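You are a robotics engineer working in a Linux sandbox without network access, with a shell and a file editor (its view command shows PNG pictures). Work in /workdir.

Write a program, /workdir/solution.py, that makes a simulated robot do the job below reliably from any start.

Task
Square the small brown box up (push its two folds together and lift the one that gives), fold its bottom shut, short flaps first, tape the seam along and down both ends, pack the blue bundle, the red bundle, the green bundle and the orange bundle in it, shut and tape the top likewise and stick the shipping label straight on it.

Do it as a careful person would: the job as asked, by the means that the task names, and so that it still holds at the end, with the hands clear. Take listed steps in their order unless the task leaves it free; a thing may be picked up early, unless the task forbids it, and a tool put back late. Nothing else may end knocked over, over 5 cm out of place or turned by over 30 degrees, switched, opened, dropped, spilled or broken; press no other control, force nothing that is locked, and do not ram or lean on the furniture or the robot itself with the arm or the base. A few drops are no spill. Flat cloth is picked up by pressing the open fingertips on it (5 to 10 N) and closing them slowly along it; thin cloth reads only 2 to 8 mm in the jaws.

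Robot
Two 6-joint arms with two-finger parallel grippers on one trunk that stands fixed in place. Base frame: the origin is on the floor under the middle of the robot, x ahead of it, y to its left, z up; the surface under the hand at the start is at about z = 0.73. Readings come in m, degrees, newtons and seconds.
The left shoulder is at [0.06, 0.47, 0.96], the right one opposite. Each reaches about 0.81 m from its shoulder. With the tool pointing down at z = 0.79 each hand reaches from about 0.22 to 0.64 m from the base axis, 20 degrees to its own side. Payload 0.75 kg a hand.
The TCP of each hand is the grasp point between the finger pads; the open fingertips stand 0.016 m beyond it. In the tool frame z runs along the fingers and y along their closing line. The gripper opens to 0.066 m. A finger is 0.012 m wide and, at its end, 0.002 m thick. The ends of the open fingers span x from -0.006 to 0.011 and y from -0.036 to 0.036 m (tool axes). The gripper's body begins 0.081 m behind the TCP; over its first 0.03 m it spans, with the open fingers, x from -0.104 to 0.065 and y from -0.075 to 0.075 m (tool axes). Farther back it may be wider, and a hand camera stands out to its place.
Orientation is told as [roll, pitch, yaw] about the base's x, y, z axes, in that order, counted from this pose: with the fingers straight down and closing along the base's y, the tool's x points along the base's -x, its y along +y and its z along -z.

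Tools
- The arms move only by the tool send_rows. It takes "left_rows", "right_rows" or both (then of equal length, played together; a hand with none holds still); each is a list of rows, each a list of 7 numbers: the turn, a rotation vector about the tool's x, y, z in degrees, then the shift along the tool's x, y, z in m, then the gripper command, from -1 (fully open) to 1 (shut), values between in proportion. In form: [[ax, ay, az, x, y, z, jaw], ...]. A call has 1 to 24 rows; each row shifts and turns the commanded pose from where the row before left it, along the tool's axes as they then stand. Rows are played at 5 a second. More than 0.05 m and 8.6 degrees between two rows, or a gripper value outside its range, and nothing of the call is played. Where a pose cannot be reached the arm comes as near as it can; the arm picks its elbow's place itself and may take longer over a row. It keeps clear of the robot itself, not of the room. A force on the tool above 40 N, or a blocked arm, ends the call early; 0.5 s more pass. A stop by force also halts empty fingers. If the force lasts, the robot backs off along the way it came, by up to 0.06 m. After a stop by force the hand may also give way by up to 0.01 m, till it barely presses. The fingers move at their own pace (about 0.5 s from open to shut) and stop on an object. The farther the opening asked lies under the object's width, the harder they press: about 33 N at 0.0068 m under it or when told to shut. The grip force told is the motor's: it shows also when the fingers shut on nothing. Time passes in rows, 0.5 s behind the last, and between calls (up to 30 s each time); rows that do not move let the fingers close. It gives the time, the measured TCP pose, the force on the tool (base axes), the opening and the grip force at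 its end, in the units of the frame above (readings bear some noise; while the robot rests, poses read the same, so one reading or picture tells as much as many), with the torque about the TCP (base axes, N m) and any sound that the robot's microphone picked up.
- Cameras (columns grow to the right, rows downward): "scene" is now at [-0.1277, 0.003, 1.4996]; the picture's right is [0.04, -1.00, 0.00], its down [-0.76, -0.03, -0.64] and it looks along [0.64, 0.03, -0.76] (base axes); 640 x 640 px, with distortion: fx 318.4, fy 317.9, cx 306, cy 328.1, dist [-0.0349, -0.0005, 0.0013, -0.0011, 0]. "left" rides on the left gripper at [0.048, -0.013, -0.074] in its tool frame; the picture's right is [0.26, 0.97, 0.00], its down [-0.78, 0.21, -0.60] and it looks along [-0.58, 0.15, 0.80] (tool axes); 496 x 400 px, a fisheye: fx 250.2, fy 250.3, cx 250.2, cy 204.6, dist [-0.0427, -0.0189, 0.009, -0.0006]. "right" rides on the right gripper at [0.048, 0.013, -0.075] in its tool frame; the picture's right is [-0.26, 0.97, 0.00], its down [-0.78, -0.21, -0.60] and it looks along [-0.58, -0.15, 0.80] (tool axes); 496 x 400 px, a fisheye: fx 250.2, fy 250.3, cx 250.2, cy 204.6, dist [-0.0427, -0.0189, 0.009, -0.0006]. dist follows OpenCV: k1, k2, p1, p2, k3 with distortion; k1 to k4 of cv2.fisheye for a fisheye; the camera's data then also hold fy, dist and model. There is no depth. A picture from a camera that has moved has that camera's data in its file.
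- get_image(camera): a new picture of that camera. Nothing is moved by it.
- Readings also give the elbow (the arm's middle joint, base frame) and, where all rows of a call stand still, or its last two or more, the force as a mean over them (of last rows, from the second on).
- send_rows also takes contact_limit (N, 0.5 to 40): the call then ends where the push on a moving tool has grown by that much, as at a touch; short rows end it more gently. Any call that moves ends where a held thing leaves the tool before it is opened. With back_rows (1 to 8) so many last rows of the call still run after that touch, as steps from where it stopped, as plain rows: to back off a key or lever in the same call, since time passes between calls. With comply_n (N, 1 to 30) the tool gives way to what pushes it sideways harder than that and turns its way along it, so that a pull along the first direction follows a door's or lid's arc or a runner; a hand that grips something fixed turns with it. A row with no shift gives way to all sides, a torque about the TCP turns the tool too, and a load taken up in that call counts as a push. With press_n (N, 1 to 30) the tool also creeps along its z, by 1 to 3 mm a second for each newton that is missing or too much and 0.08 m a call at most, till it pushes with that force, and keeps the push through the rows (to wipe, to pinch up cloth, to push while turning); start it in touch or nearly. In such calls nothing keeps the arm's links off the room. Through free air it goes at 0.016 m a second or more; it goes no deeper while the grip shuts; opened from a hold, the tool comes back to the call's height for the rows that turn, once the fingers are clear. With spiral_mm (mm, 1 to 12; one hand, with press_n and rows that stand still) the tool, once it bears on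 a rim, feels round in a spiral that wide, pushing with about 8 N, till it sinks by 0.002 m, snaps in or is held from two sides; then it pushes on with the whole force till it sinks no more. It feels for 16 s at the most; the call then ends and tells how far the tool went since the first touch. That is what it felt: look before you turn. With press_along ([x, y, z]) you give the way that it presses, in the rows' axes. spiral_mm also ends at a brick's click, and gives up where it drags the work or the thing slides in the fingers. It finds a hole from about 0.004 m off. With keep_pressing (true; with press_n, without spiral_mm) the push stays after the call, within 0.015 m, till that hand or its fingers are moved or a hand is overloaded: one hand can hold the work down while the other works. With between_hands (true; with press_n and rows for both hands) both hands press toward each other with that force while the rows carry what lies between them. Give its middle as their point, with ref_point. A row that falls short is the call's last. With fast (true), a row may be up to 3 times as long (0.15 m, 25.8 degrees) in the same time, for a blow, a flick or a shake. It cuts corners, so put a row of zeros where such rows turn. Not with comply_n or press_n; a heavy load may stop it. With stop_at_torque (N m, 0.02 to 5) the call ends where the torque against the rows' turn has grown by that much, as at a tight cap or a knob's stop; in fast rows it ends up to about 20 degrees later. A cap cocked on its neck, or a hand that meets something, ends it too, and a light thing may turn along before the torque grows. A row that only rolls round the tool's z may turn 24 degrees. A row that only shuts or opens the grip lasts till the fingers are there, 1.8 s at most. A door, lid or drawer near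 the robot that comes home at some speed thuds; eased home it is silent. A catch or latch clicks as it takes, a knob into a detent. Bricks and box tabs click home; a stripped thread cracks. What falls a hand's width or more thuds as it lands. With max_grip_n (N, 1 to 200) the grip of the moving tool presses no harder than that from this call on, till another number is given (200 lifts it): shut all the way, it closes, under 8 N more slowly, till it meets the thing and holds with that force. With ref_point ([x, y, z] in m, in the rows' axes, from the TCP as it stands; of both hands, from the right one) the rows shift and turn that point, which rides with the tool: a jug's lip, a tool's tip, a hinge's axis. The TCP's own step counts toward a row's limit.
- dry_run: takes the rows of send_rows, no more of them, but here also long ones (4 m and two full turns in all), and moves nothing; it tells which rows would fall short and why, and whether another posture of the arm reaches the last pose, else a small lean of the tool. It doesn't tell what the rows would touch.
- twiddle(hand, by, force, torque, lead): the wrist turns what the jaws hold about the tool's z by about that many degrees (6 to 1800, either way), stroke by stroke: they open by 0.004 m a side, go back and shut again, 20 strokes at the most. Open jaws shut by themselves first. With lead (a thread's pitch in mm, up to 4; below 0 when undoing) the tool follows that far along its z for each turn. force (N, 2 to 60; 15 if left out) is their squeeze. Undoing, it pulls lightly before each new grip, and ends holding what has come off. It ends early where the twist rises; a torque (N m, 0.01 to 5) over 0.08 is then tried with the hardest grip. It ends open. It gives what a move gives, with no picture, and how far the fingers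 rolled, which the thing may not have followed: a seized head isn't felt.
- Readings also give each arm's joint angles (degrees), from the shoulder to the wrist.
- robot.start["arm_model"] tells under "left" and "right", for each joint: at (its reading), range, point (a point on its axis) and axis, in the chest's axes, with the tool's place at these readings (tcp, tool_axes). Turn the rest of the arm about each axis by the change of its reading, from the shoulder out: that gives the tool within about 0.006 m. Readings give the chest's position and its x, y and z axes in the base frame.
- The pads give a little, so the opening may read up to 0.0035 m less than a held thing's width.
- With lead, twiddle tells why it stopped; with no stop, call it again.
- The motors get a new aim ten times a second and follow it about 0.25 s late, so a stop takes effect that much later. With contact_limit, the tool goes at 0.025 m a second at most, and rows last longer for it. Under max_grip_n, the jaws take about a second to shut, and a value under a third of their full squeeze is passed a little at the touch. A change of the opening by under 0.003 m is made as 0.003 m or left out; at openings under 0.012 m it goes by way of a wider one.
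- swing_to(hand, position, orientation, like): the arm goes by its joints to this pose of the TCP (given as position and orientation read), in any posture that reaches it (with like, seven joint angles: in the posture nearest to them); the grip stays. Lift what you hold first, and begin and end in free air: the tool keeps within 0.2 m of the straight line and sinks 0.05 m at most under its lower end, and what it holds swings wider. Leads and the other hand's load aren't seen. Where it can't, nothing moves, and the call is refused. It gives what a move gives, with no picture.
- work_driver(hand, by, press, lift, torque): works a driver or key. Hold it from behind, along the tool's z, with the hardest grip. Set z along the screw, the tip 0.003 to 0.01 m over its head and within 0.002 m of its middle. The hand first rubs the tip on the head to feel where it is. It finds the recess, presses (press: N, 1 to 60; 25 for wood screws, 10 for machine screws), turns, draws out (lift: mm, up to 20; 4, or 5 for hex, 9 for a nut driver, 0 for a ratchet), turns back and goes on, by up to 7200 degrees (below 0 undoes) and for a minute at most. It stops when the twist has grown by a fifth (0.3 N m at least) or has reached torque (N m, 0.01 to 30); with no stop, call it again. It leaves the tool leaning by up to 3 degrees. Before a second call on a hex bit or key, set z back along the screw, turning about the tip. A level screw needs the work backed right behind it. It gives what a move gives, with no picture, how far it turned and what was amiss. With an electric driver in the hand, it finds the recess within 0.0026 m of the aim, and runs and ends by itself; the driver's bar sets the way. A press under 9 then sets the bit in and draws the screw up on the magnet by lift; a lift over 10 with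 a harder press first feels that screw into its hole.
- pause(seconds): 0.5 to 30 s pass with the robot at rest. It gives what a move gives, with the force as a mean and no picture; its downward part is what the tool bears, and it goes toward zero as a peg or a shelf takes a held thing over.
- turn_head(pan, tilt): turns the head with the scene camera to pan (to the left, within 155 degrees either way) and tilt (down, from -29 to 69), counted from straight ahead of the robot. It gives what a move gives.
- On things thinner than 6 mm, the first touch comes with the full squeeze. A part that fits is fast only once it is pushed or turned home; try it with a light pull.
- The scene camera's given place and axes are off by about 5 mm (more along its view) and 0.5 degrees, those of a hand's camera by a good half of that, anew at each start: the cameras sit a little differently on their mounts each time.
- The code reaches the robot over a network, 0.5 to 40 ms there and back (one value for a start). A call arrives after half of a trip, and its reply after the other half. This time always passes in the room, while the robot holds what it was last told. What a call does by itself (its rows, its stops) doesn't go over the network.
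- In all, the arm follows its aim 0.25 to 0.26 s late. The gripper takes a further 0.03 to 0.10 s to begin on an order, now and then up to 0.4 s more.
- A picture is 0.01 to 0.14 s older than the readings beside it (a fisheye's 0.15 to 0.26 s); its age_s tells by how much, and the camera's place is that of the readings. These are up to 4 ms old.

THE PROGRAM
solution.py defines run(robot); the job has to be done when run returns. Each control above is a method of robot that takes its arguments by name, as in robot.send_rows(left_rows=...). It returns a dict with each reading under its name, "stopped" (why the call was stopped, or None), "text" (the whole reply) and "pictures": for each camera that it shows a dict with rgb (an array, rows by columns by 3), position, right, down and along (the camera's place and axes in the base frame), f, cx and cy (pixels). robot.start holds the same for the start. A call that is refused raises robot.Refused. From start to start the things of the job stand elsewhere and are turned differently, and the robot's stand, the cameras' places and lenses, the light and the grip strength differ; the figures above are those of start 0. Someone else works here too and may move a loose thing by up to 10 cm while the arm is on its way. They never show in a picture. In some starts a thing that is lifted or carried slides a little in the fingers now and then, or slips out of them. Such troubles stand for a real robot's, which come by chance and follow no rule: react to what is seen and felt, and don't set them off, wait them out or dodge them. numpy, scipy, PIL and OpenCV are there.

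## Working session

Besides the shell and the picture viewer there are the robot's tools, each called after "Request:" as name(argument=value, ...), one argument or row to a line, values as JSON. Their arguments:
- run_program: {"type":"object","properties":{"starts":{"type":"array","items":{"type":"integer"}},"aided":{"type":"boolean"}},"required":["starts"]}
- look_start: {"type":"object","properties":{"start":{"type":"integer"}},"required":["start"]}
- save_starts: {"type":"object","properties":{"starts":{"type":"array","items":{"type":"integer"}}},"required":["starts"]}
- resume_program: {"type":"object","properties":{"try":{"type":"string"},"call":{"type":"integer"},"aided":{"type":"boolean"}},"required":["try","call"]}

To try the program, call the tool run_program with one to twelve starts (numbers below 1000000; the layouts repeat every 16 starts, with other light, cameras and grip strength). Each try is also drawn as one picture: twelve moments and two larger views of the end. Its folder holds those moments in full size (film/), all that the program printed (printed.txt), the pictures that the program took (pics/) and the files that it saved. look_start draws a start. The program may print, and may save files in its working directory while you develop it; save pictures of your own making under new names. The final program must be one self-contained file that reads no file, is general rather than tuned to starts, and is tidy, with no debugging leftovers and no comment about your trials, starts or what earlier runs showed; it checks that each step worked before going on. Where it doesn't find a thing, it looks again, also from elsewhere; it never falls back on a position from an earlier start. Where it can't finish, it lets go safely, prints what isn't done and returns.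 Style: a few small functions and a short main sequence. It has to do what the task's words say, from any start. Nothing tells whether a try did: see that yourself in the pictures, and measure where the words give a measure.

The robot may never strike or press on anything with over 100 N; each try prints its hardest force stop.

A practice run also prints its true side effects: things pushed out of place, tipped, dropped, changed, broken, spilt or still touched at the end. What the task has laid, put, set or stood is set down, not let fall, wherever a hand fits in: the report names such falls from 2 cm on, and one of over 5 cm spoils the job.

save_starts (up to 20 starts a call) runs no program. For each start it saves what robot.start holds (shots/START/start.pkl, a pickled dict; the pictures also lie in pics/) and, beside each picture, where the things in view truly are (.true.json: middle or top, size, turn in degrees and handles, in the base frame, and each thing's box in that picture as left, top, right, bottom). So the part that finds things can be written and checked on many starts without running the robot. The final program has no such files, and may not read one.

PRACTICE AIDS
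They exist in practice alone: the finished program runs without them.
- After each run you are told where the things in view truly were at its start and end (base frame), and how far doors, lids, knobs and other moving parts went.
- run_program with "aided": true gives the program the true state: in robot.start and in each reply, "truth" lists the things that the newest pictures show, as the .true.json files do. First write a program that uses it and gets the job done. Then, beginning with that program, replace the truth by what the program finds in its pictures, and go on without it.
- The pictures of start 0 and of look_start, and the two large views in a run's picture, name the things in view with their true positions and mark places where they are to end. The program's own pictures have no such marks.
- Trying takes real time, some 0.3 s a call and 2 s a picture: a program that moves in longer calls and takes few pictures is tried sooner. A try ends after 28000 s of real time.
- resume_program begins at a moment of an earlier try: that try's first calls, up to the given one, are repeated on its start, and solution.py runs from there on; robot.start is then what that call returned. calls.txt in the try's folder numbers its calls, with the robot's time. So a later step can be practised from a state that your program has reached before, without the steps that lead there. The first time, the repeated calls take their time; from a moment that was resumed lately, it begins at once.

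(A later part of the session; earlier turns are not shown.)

```bash
cd /workdir; cat dev/base.py dev/motion.py
```

```text
from contextlib import suppress
from types import SimpleNamespace

import cv2
import numpy as np
from scipy.ndimage import convolve1d
from scipy.spatial.transform import Rotation as Rot

HANDS = ("left", "right")
DOWN = np.diag([-1.0, 1.0, -1.0])
X, Y, Z = np.eye(3)


def unit(v):
    v = np.asarray(v, float)
    return v / np.linalg.norm(v)


def turned(vector):
    return cv2.Rodrigues(np.asarray(vector, float))[0]


def rot(axis, deg):
    return turned(unit(axis) * np.radians(deg))


def pose(p=(0, 0, 0), R=None):
    T = np.eye(4)
    T[:3, 3] = p
    if R is not None:
        T[:3, :3] = R
    return T


def inv(T):
    return pose(-T[:3, :3].T @ T[:3, 3], T[:3, :3].T)


def at(T, p):
    return np.asarray(p, float) @ T[:3, :3].T + T[:3, 3]


def shifted(T, d):
    return pose(T[:3, 3] + d, T[:3, :3])


def rpy(o):
    return Rot.from_euler("xyz", o, degrees=True).as_matrix() @ DOWN


def angles(R):
    return Rot.from_matrix(R @ DOWN).as_euler("xyz", degrees=True)


def rotvec(R):
    return cv2.Rodrigues(R)[0].ravel()


def aim(z, x=None, y=None):
    """Tool axes with the fingers along z and the x or y axis as near as can be to the one given."""
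    z = unit(z)
    x = np.cross(y, z) if x is None else np.asarray(x, float) - z * np.dot(x, z)
    x = unit(x)
    return np.column_stack([x, np.cross(z, x), z])


def heading(T):
    return np.degrees(np.arctan2(T[1, 0], T[0, 0]))


def blend(A, B, s):
    turn = turned(s * rotvec(A[:3, :3].T @ B[:3, :3]))
    return pose(A[:3, 3] + s * (B[:3, 3] - A[:3, 3]), A[:3, :3] @ turn)


def gap(A, B):
    return np.linalg.norm(A[:3, 3] - B[:3, 3]), np.degrees(np.linalg.norm(rotvec(A[:3, :3].T @ B[:3, :3])))


UPPER, FORE, HAND_LENGTH, KINK = np.hypot(0.3, 0.06), 0.3, 0.2, np.degrees(np.arctan2(0.06, 0.3))
LIMITS = np.array([[-175, 175], [-104, 70], [20, 178], [-175, 175], [-105, 126], [-175, 175]], float)
SIDE = {"left": -1, "right": 1}


def shoulder(h):
    return np.array([0.06, -0.47 * SIDE[h], 0.96])


def links(h, q):
    """Points and axes of the six joints, and the tool's pose, at these joint angles."""
    s = SIDE[h]
    R1 = rot(Z, s * q[0])
    R2 = R1 @ rot(Y, q[1])
    elbow = shoulder(h) + R2 @ [0.06, 0, 0.3]
    R3 = R2 @ rot(Y, q[2])
    wrist = elbow + FORE * R3[:, 2]
    R4 = R3 @ rot(Z, s * q[3])
    R5 = R4 @ rot(Y, q[4])
    R6 = R5 @ rot(Z, s * q[5])
    points = np.array([shoulder(h), shoulder(h), elbow, wrist, wrist, wrist])
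    axes = np.array([s * Z, R1[:, 1], R1[:, 1], s * R3[:, 2], R4[:, 1], s * R5[:, 2]])
    return points, axes, pose(wrist + HAND_LENGTH * R6[:, 2], R6)


def postures(h, T):
    """Joint angles with the elbow up that put the tool at T: the two ways of the wrist."""
    s = SIDE[h]
    w = T[:3, 3] - HAND_LENGTH * T[:3, 2] - shoulder(h)
    d = np.linalg.norm(w)
    c = (d * d - UPPER ** 2 - FORE ** 2) / (2 * UPPER * FORE)
    if abs(c) >= 1:
        return []
    bend = np.arccos(c)
    lean = np.arctan2(np.hypot(w[0], w[1]), w[2]) - np.arctan2(FORE * np.sin(bend), UPPER + FORE * c)
    q1, q2, q3 = np.degrees(np.arctan2(w[1], w[0])), np.degrees(lean) - KINK, np.degrees(bend) + KINK
    M = (rot(Z, q1) @ rot(Y, q2 + q3)).T @ T[:3, :3]
    a, b, g = np.degrees([np.arctan2(M[1, 2], M[0, 2]), np.arccos(np.clip(M[2, 2], -1, 1)), np.arctan2(M[2, 1], -M[2, 0])])
    return [np.array([s * q1, q2, q3, wrap(s * (a + k)), sign * b, wrap(s * (g + k))]) for k, sign in ((0, 1), (180, -1))]


def wrap(deg, period=360.0):
    return (deg + period / 2) % period - period / 2


MOST_LEAD = np.array([2.5, 1.0, 1.0, 1.5, 1.2, 1.0])
GIVE = np.array([0.73, 0.22, 0.25, 1.2, 0.6, 2.5])


class Failed(Exception):
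    """A step that could not be done."""


def require(condition, trouble):
    if not condition:
        raise Failed(trouble)


def weight(h, q):
    """The moment of the arm's own weight about each joint, in units of its own."""
    points, axes, T = links(h, q)
    masses = ((0.9, points[2], 1), (1.0, points[3], 2), (1.2, points[3] + 0.1 * T[:3, 2], 5))
    return sum(m * np.einsum("ij,ij->i", np.cross(c - points, -Z), axes) * (np.arange(6) <= last) for m, c, last in masses)


def lag(h, q, way):
    """How far each joint comes to rest behind its command, after moving this way."""
    g = weight(h, q)
    return way * np.array([0.3, 0.08 + 0.55 * abs(g[1]), 0.46, 0.17, 0.14, 0.28]) - g * [0, 1.03, 0.85, 4.2, 3.5, 0]


def along(way, s):
    i = min(int(s), len(way) - 2)
    return blend(way[i], way[i + 1], s - i)


def branch(h, way, near=None):
    """The degrees left to the joints' limits along a way, and the posture to begin it in."""
    path = [along(way, s) for s in np.linspace(0, len(way) - 1, 6 * len(way) - 5)] if len(way) > 1 else way
    found = [postures(h, T) for T in path]
    if not all(found):
        return -99.0, None
    ranked = []
    for first in found[0]:
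        qs = [first]
        for options in found[1:]:
            qs.append(min((qs[-1] + wrap(q - qs[-1]) for q in options), key=lambda q: np.abs(q - qs[-1]).sum()))
        room = np.minimum(qs - LIMITS[:, 0], LIMITS[:, 1] - qs).min()
        ranked.append((min(room, 12) - (0 if near is None else np.abs(first - near).sum() / 500), room, first))
    return max(ranked, key=lambda b: b[0])[1:]


def clear_of_trunk(T):
    x, _, z = at(T, -HAND_LENGTH * Z)
    return x > 0.2 or z > 0.92 + 1.5 * (0.19 - x)


def corners(*spans):
    return np.array(np.meshgrid(*spans)).reshape(3, -1).T


HAND = np.vstack([corners((-0.003, 0.009), (-0.036, 0.036), 0.017), corners((-0.026, 0.028), (-0.059, 0.059), -0.045),
                  corners((-0.035, 0.02), (-0.075, 0.075), (-0.1, -0.068)), corners((-0.11, -0.06), (-0.022, 0.022), (-0.135, -0.09)),
                  corners(0.062, (-0.03, 0.03), (-0.09, -0.065)), corners((-0.04, 0.04), (-0.04, 0.04), -0.23)])
PARKED = np.array([0.0, -11, 104, 0, 87, 0])


def drawn_in(h, T, reach=0.595):
    """T, shifted toward the shoulder if the arm is too short for it."""
    out = at(T, -HAND_LENGTH * Z) - shoulder(h)
    spare = np.sqrt(max(reach ** 2 - out[2] ** 2, 0)) / np.hypot(*out[:2]) - 1
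    return shifted(T, min(spare, 0) * out * [1, 1, 0])


class Arm:
    def __init__(self, name):
        self.name = name
        self.jaw = self.told_jaw = -1.0
        self.way, self.offset = np.zeros((2, 6))
        self.held, self.home, self.clear = np.zeros((0, 3)), None, 0.965
        self.reset(None, None, None)

    def true(self, q):
        return links(self.name, q + self.offset)[2]

    def correct(self, offset):
        self.offset = offset
        self.goal = self.true(self.q)

    def lowest(self, T):
        return at(T, np.vstack([HAND, self.held]))[:, 2].min()

    def aloft(self, T):
        """T, raised till the hand is above everything on the table."""
        return drawn_in(self.name, shifted(T, max(0, self.clear - self.lowest(T)) * Z))

    def solve(self, T, near):
        """The joint angles for a pose, or for the nearest one if it lies just beyond the arm's limits."""
        found = [q - self.offset for q in postures(self.name, drawn_in(self.name, T, 0.603))]
        q = np.clip(min(found, key=lambda q: np.abs(q - near).sum(), default=near), *LIMITS.T)
        require(gap(self.true(q), T)[0] < 0.04, f"the {self.name} hand does not reach {np.round(T[:3, 3], 3)}")
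        return q

    def follow(self, path):
        qs = [self.q]
        for T in path:
            qs.append(self.solve(T, qs[-1]))
        return np.array(qs[1:])

    def commands(self, path):
        """The poses to command for a path, with the joints' friction, sag and give under the load allowed for."""
        qs, told = self.follow(path), [self.told]
        for i, q in enumerate(qs, 1):
            points, axes, T = links(self.name, q)
            load, trim = (old + (new - old) * i / len(qs) for old, new in zip(self.lead, (self.load, self.trim)))
            give = GIVE * np.einsum("ij,ij->i", np.cross(T[:3, 3] - points, load), axes)
            self.way, self.q = np.clip(self.way + (q - self.q) / 0.2, -1, 1), q
            told.append(links(self.name, np.clip(q + lag(self.name, q, self.way) + trim + give, *LIMITS.T))[2])
        self.goal, self.told, self.lead = path[-1], told[-1], (self.load, self.trim)
        return told

    def reset(self, q, goal, told):
        self.q, self.goal, self.told = q, goal, told
        self.lead = self.load, self.trim = np.zeros(3), np.zeros(6)


def row(A, B, jaw):
    step = inv(A) @ B
    return [*map(float, np.degrees(rotvec(step[:3, :3]))), *map(float, step[:3, 3]), float(jaw)]


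class Rig:
    """The robot with what its hands were last told."""

    def __init__(self, robot):
        self.robot = robot
        self.read = dict(robot.start)
        self.arm, self.mount, self.heard = {h: Arm(h) for h in HANDS}, {}, ""

    def call(self, name, **args):
        reply = getattr(self.robot, name)(**args)
        self.read.update(reply)
        self.heard += reply.get("heard") or ""
        return reply

    def reading(self, h):
        return pose(self.read[h + "_position"], rpy(self.read[h + "_orientation"]))

    def joints(self, h):
        coarse = np.delete(self.read[h + "_joint angles"], 2)
        fine = [q for q in postures(h, self.reading(h)) if np.abs(q - coarse).max() < 0.5]
        return fine[0] if fine else coarse

    def pose(self, h):
        return self.arm[h].true(self.joints(h))

    def goal(self, h):
        return self.arm[h].goal

    def force(self, h):
        return np.array(self.read[h + "_contact_force"])

    def opening(self, h):
        return self.read[h + "_opening"]

    def picture(self, camera):
        return self.call("get_image", camera=camera)["pictures"][camera]

    def swing(self, h, q):
        """Goes to a posture by the joints, through free air; this also makes the commanded pose known."""
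        arm, now = self.arm[h], self.joints(h)
        way = np.clip((q - now) / 2, -1, 1)
        told = links(h, np.clip(q + lag(h, q, way), *LIMITS.T))[2]
        try:
            stopped = self.call("swing_to", hand=h, position=told[:3, 3].tolist(), orientation=angles(told[:3, :3]).tolist(),
                                like=np.insert(q, 2, 0).tolist())["stopped"]
        except self.robot.Refused:
            if arm.goal is None:
                raise
            return self.move(**{h: [arm.true(p) for p in np.linspace(now, q, 25)[1:]]})
        arm.way = way
        arm.reset(q, arm.true(q), told)
        if stopped:
            self.halt([h], stopped)

    def travel(self, h, q):
        """Raises the hand and swings it to a posture, turning the wrist off to the side where it would dip."""
        arm = self.arm[h]
        if arm.goal is not None and arm.lowest(arm.goal) < arm.clear - 0.005:
            self.relax(h)
            self.move(**{h: arm.aloft(arm.goal)})
        now = self.joints(h)
        old, new = (np.r_[PARKED[:3], p[3:]] for p in (now, q))
        for route in ([now, q], [now, new, q], [now, old, q], [now, old, new, q]):
            if min(arm.lowest(arm.true(p)) for a, b in zip(route, route[1:]) for p in np.linspace(a, b, 15)) > arm.clear - 0.02:
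                break
        for a, b in zip(route, route[1:]):
            for p in np.linspace(a, b, int(np.abs(b - a)[:5].max() / 65) + 2)[1:]:
                self.swing(h, p)

    def enter(self, h, way):
        """Comes down on the first pose of a way, in the posture that can follow all of it."""
        above = self.arm[h].aloft(way[0])
        room, q = branch(h, [above] + way, self.joints(h))
        require(room >= 0, f"the {h} arm cannot follow its way")
        self.travel(h, q - self.arm[h].offset)
        if gap(above, way[0])[0] > 0.001:
            self.move(**{h: way[0]})

    def play(self, paths):
        """Sends rows that take the hands through the poses of their paths."""
        told = {h: self.arm[h].commands(path) for h, path in paths.items()}
        sizes = np.max([[np.max(np.divide(gap(A, B), [0.048, 8.3])) for A, B in zip(t, t[1:])] for t in told.values()], axis=0)
        marks = np.concatenate([[0]] + [i + np.linspace(0, 1, int(size) + 2)[1:] for i, size in enumerate(sizes)])
        jaws = {h: np.linspace(self.arm[h].told_jaw, self.arm[h].jaw, len(marks)) for h in paths}
        for first in range(0, len(marks) - 1, 24):
            line = {h: [along(t, s) for s in marks[first:first + 25]] for h, t in told.items()}
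            reply = self.call("send_rows", **{h + "_rows": list(map(row, poses, poses[1:], jaws[h][first + 1:])) for h, poses in line.items()})
            for h in paths:
                self.arm[h].told_jaw = self.arm[h].jaw
            if reply["stopped"] or "out of reach" in reply["text"]:
                self.halt(paths, reply["stopped"] or "a pose is out of reach")

    def halt(self, hands, reason):
        """After a stop the hands are told to be where they are."""
        for h in hands:
            q = self.joints(h)
            self.arm[h].reset(q, self.pose(h), links(h, q + lag(h, q, 0))[2])
        raise Failed(reason)

    def move(self, speed=0.18, spin=35.0, **ways):
        """Takes the hands through their waypoints together."""
        ways = {h: [self.goal(h)] + (list(w) if isinstance(w, list) else [w]) for h, w in ways.items()}
        legs = max(len(w) for w in ways.values()) - 1
        ways = {h: w + [w[-1]] * (legs + 1 - len(w)) for h, w in ways.items()}
        marks = np.linspace(0, legs, legs * max(1, 24 // legs) + 1)
        cost = np.full(len(marks) - 1, 1e-6)
        for h, w in ways.items():
            path = [along(w, s) for s in marks]
            turns = np.abs(np.diff(self.arm[h].follow(path), axis=0)).max(axis=1)
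            cost = np.max([cost, turns / 60, *(np.array([gap(A, B) for A, B in zip(path, path[1:])]) / [speed, spin]).T], axis=0)
        clock = np.concatenate([[0], np.cumsum(cost)])
        where = np.interp(np.linspace(0, clock[-1], int(np.ceil(clock[-1] * 5)) + 1)[1:], clock, marks)
        self.play({h: [along(w, s) for s in where] for h, w in ways.items()})

    def settle(self, *hands, within=0.0015, tries=3):
        """Trims the joints till the hands, in free air, rest at their goals."""
        for _ in range(tries):
            off = [h for h in hands if np.dot(gap(self.pose(h), self.goal(h)), [1, 0.001]) > within]
            if not off:
                return
            for h in off:
                arm = self.arm[h]
                miss = arm.q - self.joints(h)
                arm.way = np.where(np.abs(miss) > 0.12, np.clip(arm.way + np.sign(miss), -1, 1), arm.way)
                arm.trim = np.clip(arm.trim + 0.8 * miss, -3, 3)
            self.play({h: [self.goal(h)] for h in off})

    def insist(self, *hands, gain=0.8):
        """Makes up for the joints' give under a load, from the next move on."""
        for h in hands:
            arm = self.arm[h]
            arm.trim = np.clip(arm.trim + gain * (arm.q - self.joints(h)), -MOST_LEAD, MOST_LEAD)

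    def relax(self, *hands):
        for h in hands:
            self.arm[h].trim, self.arm[h].load = np.zeros(6), np.zeros(3)

    def grip(self, force=200, **jaws):
        for h, jaw in jaws.items():
            self.arm[h].jaw = self.arm[h].told_jaw = jaw
        rows = {h + "_rows": [[0.0] * 6 + [float(jaw)]] for h, jaw in jaws.items()}
        for _ in range(2):
            self.call("send_rows", max_grip_n=force, **rows)
```

```bash
cd /workdir; cat dev/vision.py dev/find.py
```

```text
def ramp(value, low, high):
    return np.clip((value - low) / (high - low), 0, 1)


def warm(r, g, b):
    hue = (g - b) / np.maximum(r - b, 1)
    return (r - b) / (r + 120) * ramp(hue, 0.15, 0.3) * ramp(hue, 1.3, 1.05) * (1 + ramp(g, 225, 255))


LIKENESS = {
    "card": lambda r, g, b: ramp(warm(r, g, b), 0.08, 0.36),
    "orange": lambda r, g, b: ramp(warm(r, g, b), 0.2, 0.48),
    "red": lambda r, g, b: ramp((r - 2 * g + b) / (r + 20), 0.05, 0.45) * (r > b),
    "green": lambda r, g, b: ramp((g - r) / (g + 20), -0.03, 0.2) * (g > b),
    "blue": lambda r, g, b: ramp((b - r) / (b + 20), 0.0, 0.35),
    "white": lambda r, g, b: ramp(cv2.morphologyEx(b, cv2.MORPH_CLOSE, np.ones((5, 5))), 80, 255),
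    "plain": lambda r, g, b: ramp(b / r, 0.72, 0.98),
}


class View:
    """A picture with its camera."""

    def __init__(self, name, shot):
        self.name, self.fisheye, self.dist = name, shot["model"] == "fisheye", np.array(shot["dist"], float)
        self.tone, self.maps = cv2.GaussianBlur(shot["rgb"].astype(np.float32), (0, 0), 0.7), {}
        self.focus, self.centre = np.array([shot["f"], shot["fy"]]), np.array([shot["cx"], shot["cy"]])
        self.T = pose(shot["position"], aim(shot["along"], x=shot["right"]))

    def like(self, colour):
        if colour not in self.maps:
            self.maps[colour] = LIKENESS[colour](*cv2.split(self.tone + 1)).astype(np.float32)
        return self.maps[colour]

    def pixels(self, points, T=None):
        c, k = at(inv(self.T if T is None else T), points), self.dist
        x, y, off = c[..., 0], c[..., 1], np.hypot(c[..., 0], c[..., 1]) + 1e-12
        if self.fisheye:
            t = np.minimum(np.arctan2(off, c[..., 2]), 1.45)
            s = t * np.polyval([*k[3::-1], 1], t * t) / off
            return np.stack([x * s, y * s], -1) * self.focus + self.centre
        u, v = np.array([x, y]) / np.maximum(c[..., 2], 0.5 * off)
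        r = u * u + v * v
        s = np.polyval([k[4], k[1], k[0], 1], r) + 2 * (k[2] * v + k[3] * u)
        return np.stack([u * s + k[3] * r, v * s + k[2] * r], -1) * self.focus + self.centre

    def sample(self, image, points):
        return sample(image, self.pixels(points))


def sample(image, pixels):
    """The image's values at these places; naught outside of it."""
    flat = pixels.reshape(-1, 2).astype(np.float32)
    grid = np.vstack([flat, np.zeros((-len(flat) % 512, 2), np.float32)]).reshape(-1, 512, 2)
    out = cv2.remap(image, grid, None, cv2.INTER_LINEAR).reshape((-1,) + image.shape[2:])
    return out[:len(flat)].reshape(pixels.shape[:-1] + image.shape[2:])


def placed(T, blocks):
    """Shapes are lists of blocks, each a pose and three half sizes."""
    return [(T @ B, half) for B, half in blocks]


def depths(blocks, eye, rays):
    """How far each ray goes till it meets a block."""
    nearest = np.full(len(rays), np.inf)
    for B, half in blocks:
        o, d = at(inv(B), eye), rays @ B[:3, :3] + 1e-12
        middle, reach = (-o / d).T, np.abs(half / d).T
        enter, leave = (middle - reach).max(axis=0), (middle + reach).min(axis=0)
        nearest = np.where((enter < leave) & (enter > 0), np.minimum(nearest, enter), nearest)
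    return nearest


def spots(blocks, index, local):
    T = np.array([B for B, _ in blocks])[index]
    return np.einsum("nij,nj->ni", T[:, :3, :3], local) + T[:, :3, 3]


def ribs(blocks, step):
    """Points along the blocks' edges: the block, the place in it, and the edge's direction."""
    index, local, run = [], [], []
    for i, (B, half) in enumerate(blocks):
        for axis in range(3):
            count = int(2 * half[axis] / step + 0.5)
            if count:
                local.append(np.roll(corners((np.arange(count) + 0.5) * 2 / count - 1, (-1, 1), (-1, 1)), axis, axis=1) * half)
                index += [i] * 4 * count
                run += [B[:3, axis]] * 4 * count
    return np.array(index), np.vstack(local), np.array(run)


def outline(blocks, eye, step=0.01):
    """The points of the blocks' outline as seen from the eye, each with the direction out of it."""
    index, local, run = ribs(blocks, step)
    rays = spots(blocks, index, local) - eye
    far = np.linalg.norm(rays, axis=1)
    rays, side = rays / far[:, None], np.cross(run, rays)
    side /= np.linalg.norm(side, axis=1, keepdims=True) + 1e-9
    a, b = (depths(blocks, eye, rays + k * side) for k in (3e-4, -3e-4))
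    side *= np.where(np.isinf(a), 1, -1)[:, None]
    keep = (np.isinf(a) != np.isinf(b)) & (np.abs(np.minimum(a, b) - far) < 0.01)
    keep[keep] = np.isinf(depths(blocks, eye, (rays + 0.015 * side)[keep]))
    return index[keep], local[keep], side[keep]


def edges(view, T, colour, blocks, reach):
    """Where, within reach (pixels) of the blocks' outline, the picture steps from the thing's colour to another."""
    index, local, side = outline(blocks, T[:3, 3])
    if not len(index):
        return (index, local, local[:, :2], local[:, :2]), 0
    points = spots(blocks, index, local)
    px = view.pixels(points, T)
    normal = view.pixels(points + 0.001 * side, T) - px
    normal /= np.linalg.norm(normal, axis=1, keepdims=True) + 1e-9
    offsets = np.arange(-reach - 5, reach + 5.1, 0.5)
    line = px[:, None] + offsets[:, None] * normal[:, None]
    like, tone = sample(view.like(colour), line), sample(view.tone, line)
    step = convolve1d(like, np.r_[-np.ones(8), 0, np.ones(8)] / 8, axis=1)
    change = np.linalg.norm(np.gradient(tone, axis=1), axis=2)
    score = np.maximum(step, 0) * change * np.exp(-(offsets / reach) ** 2)
    rows, k = np.arange(len(px)), score[:, 10:-10].argmax(axis=1) + 10
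    around = k[:, None] + np.arange(-4, 5)
    weights = change[rows[:, None], around] ** 2 + 1e-9
    target = px + normal * ((offsets[around] * weights).sum(axis=1) / weights.sum(axis=1))[:, None]
    inner, outer = tone[rows, k - 7].max(axis=1), tone[rows, k + 7].max(axis=1)
    shown = (inner > 45) & ((outer > (10 if colour == "white" else 0.6 * inner)) | (np.ptp(tone[rows, k + 7], axis=1) > 10 + 0.3 * outer))
    keep = shown & (step[rows, k] > 0.15)
    return (index[keep], local[keep], normal[keep], target[keep]), shown.sum()


def fit(model, spread, views, reaches, cameras=None):
    """Adjusts a model's numbers till the outlines of its colours lie on the pictures' edges; also tells what share of them does."""
    names, count = sorted({view.name for view in views}), len(spread)
    p = guess = np.r_[np.zeros(count), [0.4] * len(names)]
    spread = np.r_[spread, [0.5] * len(names)]

    def sights(p):
        parts, places = model(p[:count]), cameras(p[:count]) if cameras else [view.T for view in views]
        return [(view, T, *part) for view, T in zip(views, places) for part in parts.items()]

    def misses(p):
        bleed = dict(zip(names, p[count:]))
        return np.concatenate([((view.pixels(spots(blocks, index, local), T) - target) * normal).sum(axis=1) - bleed[view.name]
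                               for (view, T, _, blocks), (index, local, normal, target) in zip(sights(p), found)])
    for reach in reaches:
        found, shown = zip(*(edges(*sight, reach) for sight in sights(p)))
        r = misses(p)
        J = np.column_stack([(misses(p + 0.01 * d) - r) / 0.01 for d in np.diag(spread)])
        for _ in range(3):
            w = 1 / (1 + (4 * r / reach) ** 2) / (0.5 * reach) ** 2
            p = p - spread * np.linalg.solve(J.T @ (w[:, None] * J) + np.eye(len(p)), J.T @ (w * r) + (p - guess) / spread)
            r = misses(p)
    slack = np.concatenate([np.full(len(index), 2.0 if view.fisheye else 1.0) for (view, *_), (index, *_) in zip(sights(p), found)])
    return p[:count], np.exp(-(r / slack) ** 2).sum() / max(sum(shown), 25)


def slid(T, x, y, turn):
    """T, shifted on the table and turned about the upright through it."""
    return pose(T[:3, 3] + [x, y, 0], rot(Z, turn) @ T[:3, :3])


def search(view, parts, T, reach, turn, step):
    """Where near T, on a grid, the outlines of a thing's parts divide their colours from the rest best."""
    ticks = np.arange(-int(reach / step), int(reach / step) + 1) * step
    shifts, best = corners(ticks, ticks, 0), (-np.inf, T)
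    for angle in np.arange(-turn, turn + 1, 6):
        score = 0
        for colour, blocks in parts.items():
            like, shape = cv2.blur(view.like(colour), (3, 3)), placed(slid(T, 0, 0, angle), blocks)
            index, local, side = outline(shape, view.T[:3, 3], step=2.5 * step)
            points = spots(shape, index, local) + shifts[:, None]
            score = score + np.tanh(5 * (view.sample(like, points - step * side) - view.sample(like, points + step * side))).mean(axis=1)
        if score.max() > best[0]:
            best = score.max(), slid(T, *shifts[score.argmax(), :2], angle)
    return best[1]


def place_of(views, parts, T, reach, turn, step):
    """The pose of a thing that rests on the table near T, and how well it fits."""
    T = search(views[0], parts, T, reach, turn, step)
    p, share = fit(lambda p: {colour: placed(slid(T, *p), blocks) for colour, blocks in parts.items()}, [0.02, 0.02, 8], views, (8, 5, 3, 2))
    return slid(T, *p), share


TABLE, CARD, FLAP = 0.73, 0.0035, 0.082
HALF, HINGE = np.array([0.11, 0.0825]), (0.057, 0.061)
SHORT, LONG = 0, 1
LID, FOLD = HINGE[LONG] + CARD / 2, HALF.sum()
BUNDLE, BUNDLE_WEIGHT = np.array([0.147, 0.037, 0.1]), 2.5
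COLOURS = ("blue", "red", "green", "orange")
LABEL = [(pose(), np.array([0.057, 0.038, 0.0003]))]
FEEDER = [(pose([0.028, 0, -0.0375]), np.array([0.061, 0.06, 0.0375]))] + LABEL
HANDLE = [(pose([-0.088, -0.017, 0.002]), np.array([0.065, *half])) for half in ((0.0105, 0.011), (0.0055, 0.016))]
HUB, ROLL = ([(pose([0.04, 0.011, z], rot(Z, a)), np.array([r, 0.177 * r, half])) for a in range(0, 180, 20)]
             for z, r, half in ((0.025, 0.036, 0.001), (0, 0.054, 0.024)))
GUN = HANDLE + [(pose([0.04, 0.01, 0]), np.array([0.052, 0.052, 0.029])), (pose([0.075, -0.035, 0]), np.array([0.079, 0.028, 0.029]))]
GUN_RESTS = [pose([0.46, -0.45, TABLE + z], rot(Y, pitch) @ rot(X, roll)) for roll, pitch, z in ((0, 0, 0.029), (180, 0, 0.029), (90, -7, 0.046), (-90, -20, 0.048))]
SURVEY = np.array([[-4, -29, 142, 64, 60, 48], [54, 11, 88, 0, 49, -30], [76, 22, 70, -24, 94, 33], [8, 31, 57, 30, 107, -42], PARKED], float)
OVER_BUNDLES = np.array([[-11, -2, 100, 30, 79, -102], [30, 23, 65, -9, 95, -60], [49, 36, 43, -27, 113, 128], PARKED], float)


def panels(opening, upper, lower):
    """The box's walls and flaps as blocks in its own frame."""
    slant, blocks = rot(Z, opening) @ X, []
    for i, (kind, side) in enumerate(((SHORT, 1), (SHORT, -1), (LONG, 1), (LONG, -1))):
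        run, centre = ((slant, HALF[0] * X), (-X, HALF[1] * slant))[kind]
        R = aim(Z, y=side * np.cross(run, Z))
        middle = side * centre + R[:, 1] * CARD / 2
        blocks.append((pose(middle, R), np.array([HALF[1 - kind], CARD / 2, HINGE[kind]])))
        for end, flaps in ((1, upper), (-1, lower)):
            F = R @ rot(X, end * flaps[i])
            blocks.append((pose(middle + end * (HINGE[kind] * Z + FLAP / 2 * F[:, 2]), F), np.array([HALF[1 - kind] - 0.002, CARD / 2, FLAP / 2])))
    return blocks


class Box:
    """The box at rest on the table: the angle between its walls and those of its flaps, in the order +x, -x, +y, -y.

    Its x runs along the seam to the left, its z through the upper end, which faces the robot while the box lies."""

    def __init__(self, T, opening=90.0, upper=(0,) * 4, lower=(0,) * 4):
        self.opening, self.upper, self.lower = opening, np.array(upper, float), np.array(lower, float)
        self.shape = panels(opening, self.upper, self.lower)
        self.T = shifted(T, (TABLE - min(B[2, 3] - np.abs(B[2, :3]) @ half for B, half in placed(T, self.shape))) * Z)
        self.blocks = placed(self.T, self.shape)

    def but(self, **changes):
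        return Box(**{"T": self.T, "opening": self.opening, "upper": self.upper, "lower": self.lower, **changes})


def lying(x, y, az=90):
    return pose([x, y, TABLE], rot(Z, az) @ rot(X, -90))


def look(rig, *cameras):
    rig.call("pause", seconds=0.5)
    views = [View(name, rig.call("get_image", camera=name)["pictures"][name]) for name in cameras]
    for view in views:
        if view.name in HANDS:
            view.q = rig.joints(view.name)
            view.T = rig.pose(view.name) @ rig.mount.setdefault(view.name, inv(rig.reading(view.name)) @ view.T)
        else:
            view.T = rig.mount.setdefault(view.name, view.T)
    return views


def survey(rig, h, stations):
    arm, views = rig.arm[h], []
    for q in stations:
        rig.travel(h, arm.solve(arm.aloft(arm.true(q)), q))
        views += look(rig, h)
    return views


def twist(v):
    return pose(v[:3], turned(np.radians(v[3:])))


def find_box(views, box, reach=0.12, turn=24):
    """The box as it is seen round about where it is thought to be, and what share of its outline fits."""
    def adjusted(T):
        def changed(p):
            return Box(slid(T, *p[:3]), box.opening + p[3], box.upper + p[4:], box.lower)
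        spread = [0.02, 0.02, 8] + [1e-3 if box.opening < 5 else 5] * 5
        p, share = fit(lambda p: {"card": changed(p).blocks}, spread, views, (8, 5, 3, 2))
        return changed(p), share
    return max(map(adjusted, (box.T, search(views[0], {"card": box.shape}, box.T, reach, turn, 0.012))), key=lambda found: found[1])


def calibrate(rig, views, box):
    """Finds the joints' offsets and the cameras' places from pictures of the flat box, and corrects the views."""
    def settings(p):
        return {"scene": (None, rig.mount["scene"] @ twist(p[3:9])), "left": (p[9:15], rig.mount["left"] @ twist(p[15:21])),
                "right": (p[21:27], rig.mount["right"] @ twist(p[27:33]))}

    def cameras(p):
        now = settings(p)
        return [links(v.name, v.q + now[v.name][0])[2] @ now[v.name][1] if v.name in HANDS else now[v.name][1] for v in views]
    spread = [0.02, 0.02, 4] + [0.004, 0.004, 0.007, 0.5, 0.5, 0.5] + 2 * [1.5, 0.6, 0.6, 4, 3, 4, 0.003, 0.003, 0.003, 0.3, 0.3, 0.3]
    p, share = fit(lambda p: {"card": placed(slid(box.T, *p[:3]), box.shape)}, spread, views, (30, 20, 10, 5, 3, 2), cameras)
    print('   calibrated', round(share, 2))
    require(share >= 0.55, "the flat box was not found")
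    for view, T in zip(views, cameras(p)):
        view.T = T
    for name, (offset, mount) in settings(p).items():
        rig.mount[name] = mount
        if name in HANDS:
            rig.arm[name].correct(offset)
    return box.but(T=slid(box.T, *p[:3]))


def plan(z, cell):
    """A level grid over the table's left half."""
    x, y = np.meshgrid(np.arange(0.15, 0.85, cell), np.arange(-0.1, 0.7, cell), indexing="ij")
    return np.dstack([x, y, np.full(x.shape, z)])


def table_corner(view):
    """The x of the table's near edge and the y of its left edge."""
    grid = plan(TABLE, 0.004)
    grey = view.sample(view.tone[..., 1], grid)
    top = grey > 0.72 * np.percentile(grey[20:, :120], 70)
    near = grid[np.argmax(top[:, 40:125], axis=0), 0, 0]
    left = grid[0, -1 - np.argmax(top[45:160, ::-1], axis=1), 1]
    return np.median(near), np.median(left)


def wires(views):
    """How much of the bindings' fine dark pattern the views show at the height of the bundles' tops."""
    grid, found, told = plan(TABLE + BUNDLE[2], 0.002), 0, 0.1
    for view in views:
        tone = view.sample(view.tone, grid)
        grey = tone.max(axis=2)
        paper = cv2.morphologyEx(grey, cv2.MORPH_CLOSE, np.ones((5, 5)))
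        seen = view.sample(cv2.erode(cv2.dilate(view.tone.max(axis=2), np.ones((9, 9))), np.ones((13, 13))), grid) > 80
        trust = seen * ((view.T[2, 3] - grid[..., 2]) / np.linalg.norm(grid - view.T[:3, 3], axis=2)) ** 3
        found = found + trust * ramp((paper - grey) / (paper + 20), 0.01, 0.12) * ramp(tone.min(axis=2) / (grey + 1), 0.65, 0.8) * (paper > 90)
        told = told + trust
    return (found / told).astype(np.float32)


def likely_bundles(views, pattern, middle, reach, turns, step, leeway):
    """For each colour the best pose on a grid, by the three bindings on a bundle's top and by its covers, with its score."""
    ticks, line = np.arange(-reach, reach + step / 2, step), np.linspace(-0.85, 0.85, 5)
    places, pattern = middle + corners(ticks, ticks, 0), cv2.GaussianBlur(pattern, (0, 0), step / 0.004)
    colours = [np.dstack([view.like(colour) for colour in COLOURS]) for view in views]
    face = np.vstack([corners(line, 0, (-1, 1)), corners((-1, 1), 0, line)]) * (BUNDLE / 2 + np.reshape([-1, 1], (2, 1, 1)) * max(step, 0.004))
    rows, end = corners(np.linspace(-0.067, 0.067, 15), (-0.014, 0, 0.014), 0), 0.076 + step / 2
    beside = np.vstack([corners(np.linspace(-0.06, 0.06, 7), (-0.028, 0.028), 0), corners((-end, end), (-0.014, 0, 0.014), 0)])
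    scores = []
    for R in (rot(Z, turn) for turn in turns):
        on, off = (sample(pattern, ((places[:, None] + p @ R.T)[..., 1::-1] - [-0.1, 0.15]) / 0.002).mean(axis=1) for p in (rows, beside))
        covers = 0
        for view, like in zip(views, colours):
            near = places + np.sign((view.T[:3, 3] - places) @ R[:, 1])[:, None] * R[:, 1] * BUNDLE[1] / 2
            covers = covers + np.tanh(3 * -np.diff(view.sample(like, near[:, None, None] + face @ R.T), axis=1)[:, 0]).mean(axis=1)
        scores.append((0.05 + on - off)[:, None] * np.maximum(covers / len(views) + leeway, 0))
    best = [np.unravel_index(s.argmax(), s.shape) + (s.max(),) for s in np.moveaxis(scores, 2, 0)]
    return {colour: (pose(places[j], rot(Z, turns[i])), score) for colour, (i, j, score) in zip(COLOURS, best)}


def bundle_near(views, pattern, colour, T):
    for reach, turn, step in ((0.02, 3, 0.004), (0.0045, 1, 0.0015)):
        T, score = likely_bundles(views, pattern, T[:3, 3], reach, heading(T) + turn * np.arange(-4, 5), step, 0.3)[colour]
    return T, score


def find_bundles(views, colours):
    """The poses of these bundles, where they stand on the table, each with its score."""
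    pattern = wires(views)
    rough = likely_bundles(views, pattern, np.array([0.5, 0.3, TABLE + BUNDLE[2] / 2]), 0.3, np.arange(0, 180, 12), 0.012, 0.05)
    return {colour: bundle_near(views, pattern, colour, rough[colour][0]) for colour in colours}


def find_label(views, near=None):
    """The label on its feeder; its x points from the free end to the other."""
    return place_of(views, {"white": LABEL}, *((pose([0.48, -0.32, 0.805]), 0.2, 42) if near is None else (near, 0.12, 24)), 0.008)


def find_gun(views):
    """The gun, on whichever side it rests."""
    return max((place_of(views, {"red": HANDLE, "orange": ROLL}, T, 0.26, 180, 0.01) for T in GUN_RESTS), key=lambda found: found[1])
```

```bash
cd /workdir; cat dev/s1.py
```

```text
def tip(p, R, aside=0.0):
    """The tool with the end of its fingers at p; with aside, of the finger that stands so far along its y."""
    return pose(np.asarray(p, float) - R @ [0.003, aside, 0.016], R)


def leaning(toward, deg):
    """The fingers' direction when the hand leans this far from upright toward a level direction."""
    return -unit(toward) * np.sin(np.radians(deg)) - Z * np.cos(np.radians(deg))


def jaw_for(opening):
    return float(np.clip(1 - opening / 0.033, -1, 1))


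def near(A, B, shift, turn):
    return np.all(np.less(gap(A, B), [shift, turn]))


def easiest(h, ways, enough=14):
    """The first of these ways that leaves the arm's joints enough room, or else the roomiest."""
    tried = []
    for way in ways:
        tried.append((branch(h, way)[0], way))
        if tried[-1][0] >= enough:
            break
    return max(tried, key=lambda t: t[0])[1]


def park(rig, *hands):
    for h in hands or HANDS:
        rig.travel(h, PARKED)


def rise(rig, height, *hands):
    rig.relax(*hands)
    rig.move(speed=0.08, **{h: drawn_in(h, shifted(rig.goal(h), height * Z)) for h in hands})


def seek(rig, what, finder, **stations):
    """What the finder sees in the scene picture or, failing that, in the hands' pictures from these stations as well."""
    found, share = finder(look(rig, "scene"))
    if what != 'box': print('   seek', what, round(share, 2))
    if share < 0.5:
        views = [view for h, postures in stations.items() for view in survey(rig, h, postures)] + look(rig, "scene")
        found, share = max((finder(views[i:] + views[:i]) for i in range(len(views))), key=lambda found: found[1])
    require(share >= 0.35, f"the {what} was not found")
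    return found


def expect(seen, **changes):
    """Notes a state in which the box may be found next."""
    seen.likely.append(seen.box.but(**changes))


def locate(rig, seen):
    """Finds the box, as it was or in one of the states expected."""
    def finder(views):
        found = [find_box(views, box) for box in [seen.box] + seen.likely]
        print('   locate', rig.n, [(round(float(s), 2), round(b.opening), b.upper.round().astype(int).tolist()) for b, s in found])
        return max(found, key=lambda found: found[1])
    park(rig)
    seen.box, seen.likely = seek(rig, "box", finder, left=SURVEY[::4], right=SURVEY[::4]), []
    for arm in rig.arm.values():
        arm.clear = max(0.965, rim(seen.box.blocks)[:, 2].max() + 0.03)
    return seen.box


def reach_for_box(rig, seen, planner):
    """Brings the hands to the beginning of their ways round the box; anew if it is moved meanwhile."""
    for _ in range(3):
        ways = planner(seen.box.T)
        for h, way in ways.items():
            rig.enter(h, way)
        rig.settle(*ways)
        box, share = find_box(look(rig, "scene"), seen.box)
        if share < 0.5 or near(box.T, seen.box.T, 0.008, 4):
            return ways
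        locate(rig, seen)
    raise Failed("the box does not stay in its place")


def take_bearings(rig, seen):
    """Calibrates arms and cameras on the flat box and finds the things of the job."""
    for h in HANDS:
        rig.swing(h, PARKED)
    rig.grip(left=-1, right=-1)
    rig.call("turn_head", pan=0, tilt=52)
    views = look(rig, "scene")
    seen.box = find_box(views, seen.box, 0.2, 42)[0]
    views += survey(rig, "left", SURVEY) + survey(rig, "right", SURVEY)
    require(near(find_box(look(rig, "scene"), seen.box)[0].T, seen.box.T, 0.003, 1), "the box was moved")
    seen.box, seen.table = calibrate(rig, views, seen.box), table_corner(views[0])
    seen.label, seen.gun = seek(rig, "label", find_label, right=SURVEY), seek(rig, "tape gun", find_gun, right=SURVEY)
    survey_bundles(rig, seen, COLOURS, views[1:1 + len(SURVEY)])


def survey_bundles(rig, seen, colours, views=()):
    views = [*views, *survey(rig, "left", OVER_BUNDLES), *look(rig, "scene")]
    found = find_bundles(views, colours)
    print('   bundles', rig.n, {c: round(float(s), 3) for c, (T, s) in found.items()})
    for colour, (T, score) in found.items():
        alone = sum(near(T, other, 0.03, 360) for other, _ in found.values()) == 1
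        require(score > 0.07 and alone, f"the {colour} bundle was not found standing")
        seen.bundles[colour] = T


def rim(blocks):
    return spots(blocks, *ribs(blocks, 0.025)[:2])


def spacing(points, blocks):
    """The least level distance from the points to upright blocks; below naught inside of one."""
    least = np.full(points.shape[:-2], 1.0)
    for B, half in blocks:
        d = np.abs(at(inv(B), points)[..., :2]) - half[:2]
        least = np.minimum(least, (np.linalg.norm(np.maximum(d, 0), axis=-1) + np.minimum(d.max(axis=-1), 0)).min(axis=-1))
    return least


def level(T):
    """An upright frame on the table under the box, with y along the box's x."""
    return pose([*T[:2, 3], TABLE], rot(Z, heading(T) - 90))


BUNDLE_GRIP = pose([-0.008, 0, 0.05], aim(leaning(X, 14), x=X))


def grasp_way(T):
    """The left hand's way down on a standing bundle; for a far one the hand leans toward its shoulder."""
    def way(turn, roll):
        B = slid(T, 0, 0, turn)
        G = B @ BUNDLE_GRIP
        G = pose(G[:3, 3], rot(B[:3, 0], roll * np.sign(B[:3, 1] @ (T[:3, 3] - shoulder("left")))) @ G[:3, :3])
        return [G @ pose([0, 0, -0.06]), G, shifted(G, 0.03 * Z)]
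    turns = sorted((0, 180), key=lambda turn: slid(T, 0, 0, turn)[:3, 0] @ (T[:3, 3] - shoulder("left") + 0.2 * Y))
    return easiest("left", (way(turn, roll) for roll in (0, 8, 16, 24) for turn in turns))


def take_bundle(rig, seen, colour):
    """Grips a bundle from above."""
    for slack in (0.011, 0.03, 0.03):
        rig.grip(left=jaw_for(0.06))
        thought = seen.bundles[colour]
        way = grasp_way(thought)
        rig.enter("left", way)
        views = look(rig, "left", "scene")
        T, score = bundle_near(views, wires(views), colour, thought)
        print('   hover', colour, round(float(score), 2), np.round(gap(T, thought), 3))
        if score > 0.09 and near(T, thought, slack, 8):
            seen.bundles[colour], grip = blend(thought, T, 0.5), inv(thought) @ way[1]
            rig.settle("left")
            rig.move(speed=0.06, left=[seen.bundles[colour] @ grip @ pose(z * Z) for z in (-0.045, 0)])
            rig.grip(left=1)
            if 0.031 < rig.opening("left") < 0.044:
                return note_bundle(rig, seen.bundles[colour], grip)
            release(rig, "left")
        survey_bundles(rig, seen, list(seen.bundles))
    raise Failed(f"the {colour} bundle could not be taken")


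def note_bundle(rig, home, grip):
    rig.arm["left"].held = at(inv(grip), rim([(pose(), BUNDLE / 2)]))
    rig.arm["left"].home = [shifted(home, height * Z) @ grip for height in (0.03, 0)]
    return grip


def release(rig, h):
    """Opens the hand by a little and draws it back."""
    rig.relax(h)
    rig.grip(**{h: jaw_for(rig.opening(h) + 0.014)})
    rig.arm[h].held, rig.arm[h].home = np.zeros((0, 3)), None
    back = rig.goal(h) @ pose(-0.04 * Z)
    rig.move(speed=0.06, **{h: drawn_in(h, back if clear_of_trunk(back) else shifted(rig.goal(h), 0.04 * Z))})


def put_back(rig, h):
    """Sets what the hand carries down where it was taken."""
    way = rig.arm[h].home
    rig.enter(h, way)
    rig.move(speed=0.1, **{h: way[-2]})
    rig.settle(h)
    rig.move(speed=0.04, **{h: shifted(way[-1], -0.002 * Z)})
    release(rig, h)


def free_spot(seen, colour, kept_clear):
    """The nearest free place for a bundle, and how high it has to be lifted on the straight way there."""
    T, (front, left) = seen.bundles[colour], seen.table
    others = [(B, BUNDLE / 2) for name, B in seen.bundles.items() if name != colour]
    shifts, spots = corners(np.arange(0.28, 0.63, 0.01), np.arange(0.1, left - 0.03, 0.01), T[2, 3]) - T[:3, 3], []
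    for turn in (0, 15, -15, 30, -30, 60, -60, 90):
        way = [rim([(slid(T, 0, 0, s * turn), BUNDLE * [0.5, 0.5, 0.1])]) + s * shifts[:, None] for s in np.linspace(0, 1, 6)]
        room = [spacing(points, others + [(level(seen.box.T), [0.143, FOLD])]) for points in way]
        lifts = np.where(np.min(room, axis=0) < min(room[0][0] - 0.001, 0.012), 0.12, 0.008)
        lack = np.sum(np.maximum([0.032 - spacing(way[-1], others), 0.015 - room[-1], 0.003 - spacing(way[-1], kept_clear),
                                  front - 0.02 - way[-1][..., 0].min(axis=1), way[-1][..., 1].max(axis=1) - left - 0.02,
                                  np.linalg.norm((T[:3, 3] + shifts - shoulder("left"))[:, :2], axis=1) - 0.56], 0), axis=0)
        cost = np.linalg.norm(shifts, axis=1) + abs(turn) / 1000 + 2 * lifts + 50 * lack
        spots.append((cost.min(), slid(T, *shifts[cost.argmin(), :2], turn), lifts[cost.argmin()]))
    return min(spots, key=lambda spot: spot[0])[1:]


def move_aside(rig, seen, colour, kept_clear):
    if near(free_spot(seen, colour, kept_clear)[0], seen.bundles[colour], 0.005, 5):
        return
    take_bundle(rig, seen, colour)
    T, (goal, lift) = seen.bundles[colour], free_spot(seen, colour, kept_clear)
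    grip = slid(pose(), 0, 0, 180 * (rig.goal("left")[:3, 0] @ T[:3, 0] < 0)) @ BUNDLE_GRIP
    way = [shifted(G, lift * Z) for G in (rig.goal("left"), goal @ grip)]
    rig.arm["left"].load = BUNDLE_WEIGHT * Z
    rig.move(speed=0.08, left=[way[0], drawn_in("left", blend(*way, 0.5)), way[1]])
    rig.settle("left")
    rig.relax("left")
    seen.bundles[colour] = goal
    rig.move(speed=0.05, left=goal @ grip)
    release(rig, "left")


HOOK = -0.025


def squaring_room(T):
    """The room that the flat box and the hands at its folds need."""
    return placed(level(T), [(pose(), [0.155, FOLD + 0.012]), (pose([0, FOLD, 0]), [0.1, 0.103]), (pose([HOOK + 0.005, 0.03, 0]), [0.04, FOLD + 0.105])])


def drag(rig, seen, goal):
    """Slides the flat box over the table under the fingertips."""
    def planner(T):
        holds = {h: tip([0, -0.1 * SIDE[h], 0.011], rot(X, 12 * SIDE[h]) @ DOWN) for h in HANDS}
        places = [shifted(level(T), 0.05 * Z)] + [blend(level(T), level(goal), s) for s in (0, 0.5, 1)]
        return {h: [P @ holds[h] for P in places] for h in HANDS}
    rig.grip(left=1, right=1)
    ways = reach_for_box(rig, seen, planner)
    for h, way in ways.items():
        rig.arm[h].load = -5 * Z
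    rig.move(speed=0.05, **{h: way[1] for h, way in ways.items()})
    for h, way in ways.items():
        rig.arm[h].load = -5 * Z + 2 * unit(way[3][:3, 3] - way[1][:3, 3])
    rig.move(**{h: way[1] for h, way in ways.items()})
    rig.move(speed=0.05, spin=15, **{h: way[2:] for h, way in ways.items()})
    rise(rig, 0.05, *HANDS)


def make_room(rig, seen):
    """Sets bundles aside and slides the flat box till the hands have room at both folds."""
    for _ in range(5):
        feeder = rim(placed(seen.label, FEEDER))
        goal = next(T for T in (lying(0.4, y) for y in np.arange(-0.08, 0.3, 0.005)) if spacing(feeder, squaring_room(T)) > 0.008)
        room = squaring_room(goal) + [(pose([0.4, 0, 0]), [0.2, 0.17])]
        for colour in sorted(seen.bundles, key=lambda colour: -seen.bundles[colour][1, 3]):
            if spacing(rim([(seen.bundles[colour], BUNDLE / 2)]), room) < 0:
                move_aside(rig, seen, colour, room)
        if near(level(locate(rig, seen).T), level(goal), 0.01, 2.5):
            return
        drag(rig, seen, goal)
    raise Failed("no room could be made round the box")


OPENING = ((0, 12, 28), (0, 25, 28), (2, 25, 28), (6, 25, 28), (11, 23, 28), (16, 21, 28), (22, 18, 28), (30, 14, 28), (40, 10, 28),
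           (50, 7, 30), (60, 5, 34), (70, 4, 39), (80, 3, 42))


def at_folds(flat, angle, heights, roll=28, spare=0.0):
    """The left hand's shut tips against the fold that stays down, the right hand's outer pad on the one that rises."""
    cos, last, sin = *np.cos(np.radians([angle, min(angle, 80)])), np.sin(np.radians(angle))
    left = [HOOK, FOLD - 2 * HALF[1] * (1 - last) + spare, heights["left"] + 0.008 * sin]
    right = [HOOK, 2 * HALF[1] * (last - cos) - FOLD - spare, heights["right"] + 2 * HALF[1] * sin]
    return {"left": flat @ tip(left, rot(X, -roll) @ DOWN, -0.002), "right": flat @ tip(right, rot(X, 14) @ DOWN, -0.033)}


def lift_fold(rig, flat, heights, steps):
    """Pushes the folds together while the right one is led along its arc; tells how far apart they are then."""
    for angle, force, roll in steps:
        for h in HANDS:
            rig.arm[h].load = force * SIDE[h] * flat[:3, :3] @ rot(X, -0.4 * angle) @ Y
        rig.move(speed=0.03, **at_folds(flat, angle, heights, roll))
    return np.linalg.norm(at(rig.pose("left"), [0, -0.002, 0.016]) - at(rig.pose("right"), [0, -0.033, 0.016]))


def hook_folds(rig, seen, height):
    """Feels for the table beside the folds and sets the fingers against them; tells the heights to work at."""
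    def beside(T, z):
        return at_folds(level(T), 0, dict.fromkeys(HANDS, z), spare=0.01)
    rig.grip(left=1, right=-1)
    reach_for_box(rig, seen, lambda T: {h: [beside(T, z)[h] for z in (0.04, 0)] for h in HANDS})
    rig.move(speed=0.03, **beside(seen.box.T, -0.005))
    heights = {h: rig.pose(h)[2, 3] - T[2, 3] + (height if h == "right" else -0.001) for h, T in beside(seen.box.T, 0).items()}
    rig.move(speed=0.03, **at_folds(level(seen.box.T), 0, heights, spare=0.006))
    rig.settle("right", within=0.001)
    rig.move(speed=0.02, **at_folds(level(seen.box.T), 0, heights, spare=-0.002))
    return heights


def square_up(rig, seen):
    """Pushes the folds together, lifts the one that gives and bends the box past square, so that it stays open."""
    if seen.box.opening > 60:
        return
    for height in (0.0108, 0.012, 0.0095, 0.013):
        make_room(rig, seen)
        heights, flat = hook_folds(rig, seen, height), level(seen.box.T)
        if 0.012 < lift_fold(rig, flat, heights, OPENING[:2]) - lift_fold(rig, flat, heights, OPENING[2:9]) < 0.045:
            break
        lift_fold(rig, flat, heights, [(angle, 8, roll) for angle, _, roll in OPENING[8::-2]])
        rig.relax(*HANDS)
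        rig.move(speed=0.04, **at_folds(flat, 0, heights, spare=0.012))
    else:
        raise Failed("the box does not open")
    expect(seen, T=shifted(seen.box.T, flat[:3, 1] * (2 * HALF[1] * np.cos(np.radians(80)) - HALF[1])), opening=90)
    lift_fold(rig, flat, heights, OPENING[9:])
    rig.relax(*HANDS)
    heights["right"] -= 0.021
    shear = [at_folds(flat, angle, heights)["right"] for angle in (82, 90, 100, 110, 120, 130)]
    rig.move(speed=0.03, right=shear[0])
    rig.move(speed=0.04, left=shifted(rig.goal("left"), 0.025 * Y + 0.005 * Z))
    park(rig, "left")
    rig.move(speed=0.05, right=shear[1:])
    rig.call("pause", seconds=8)
    rig.move(speed=0.05, right=shear[:0:-1])
    rise(rig, 0.05, "right")
    require(locate(rig, seen).opening > 60, "the box does not stay open")
```

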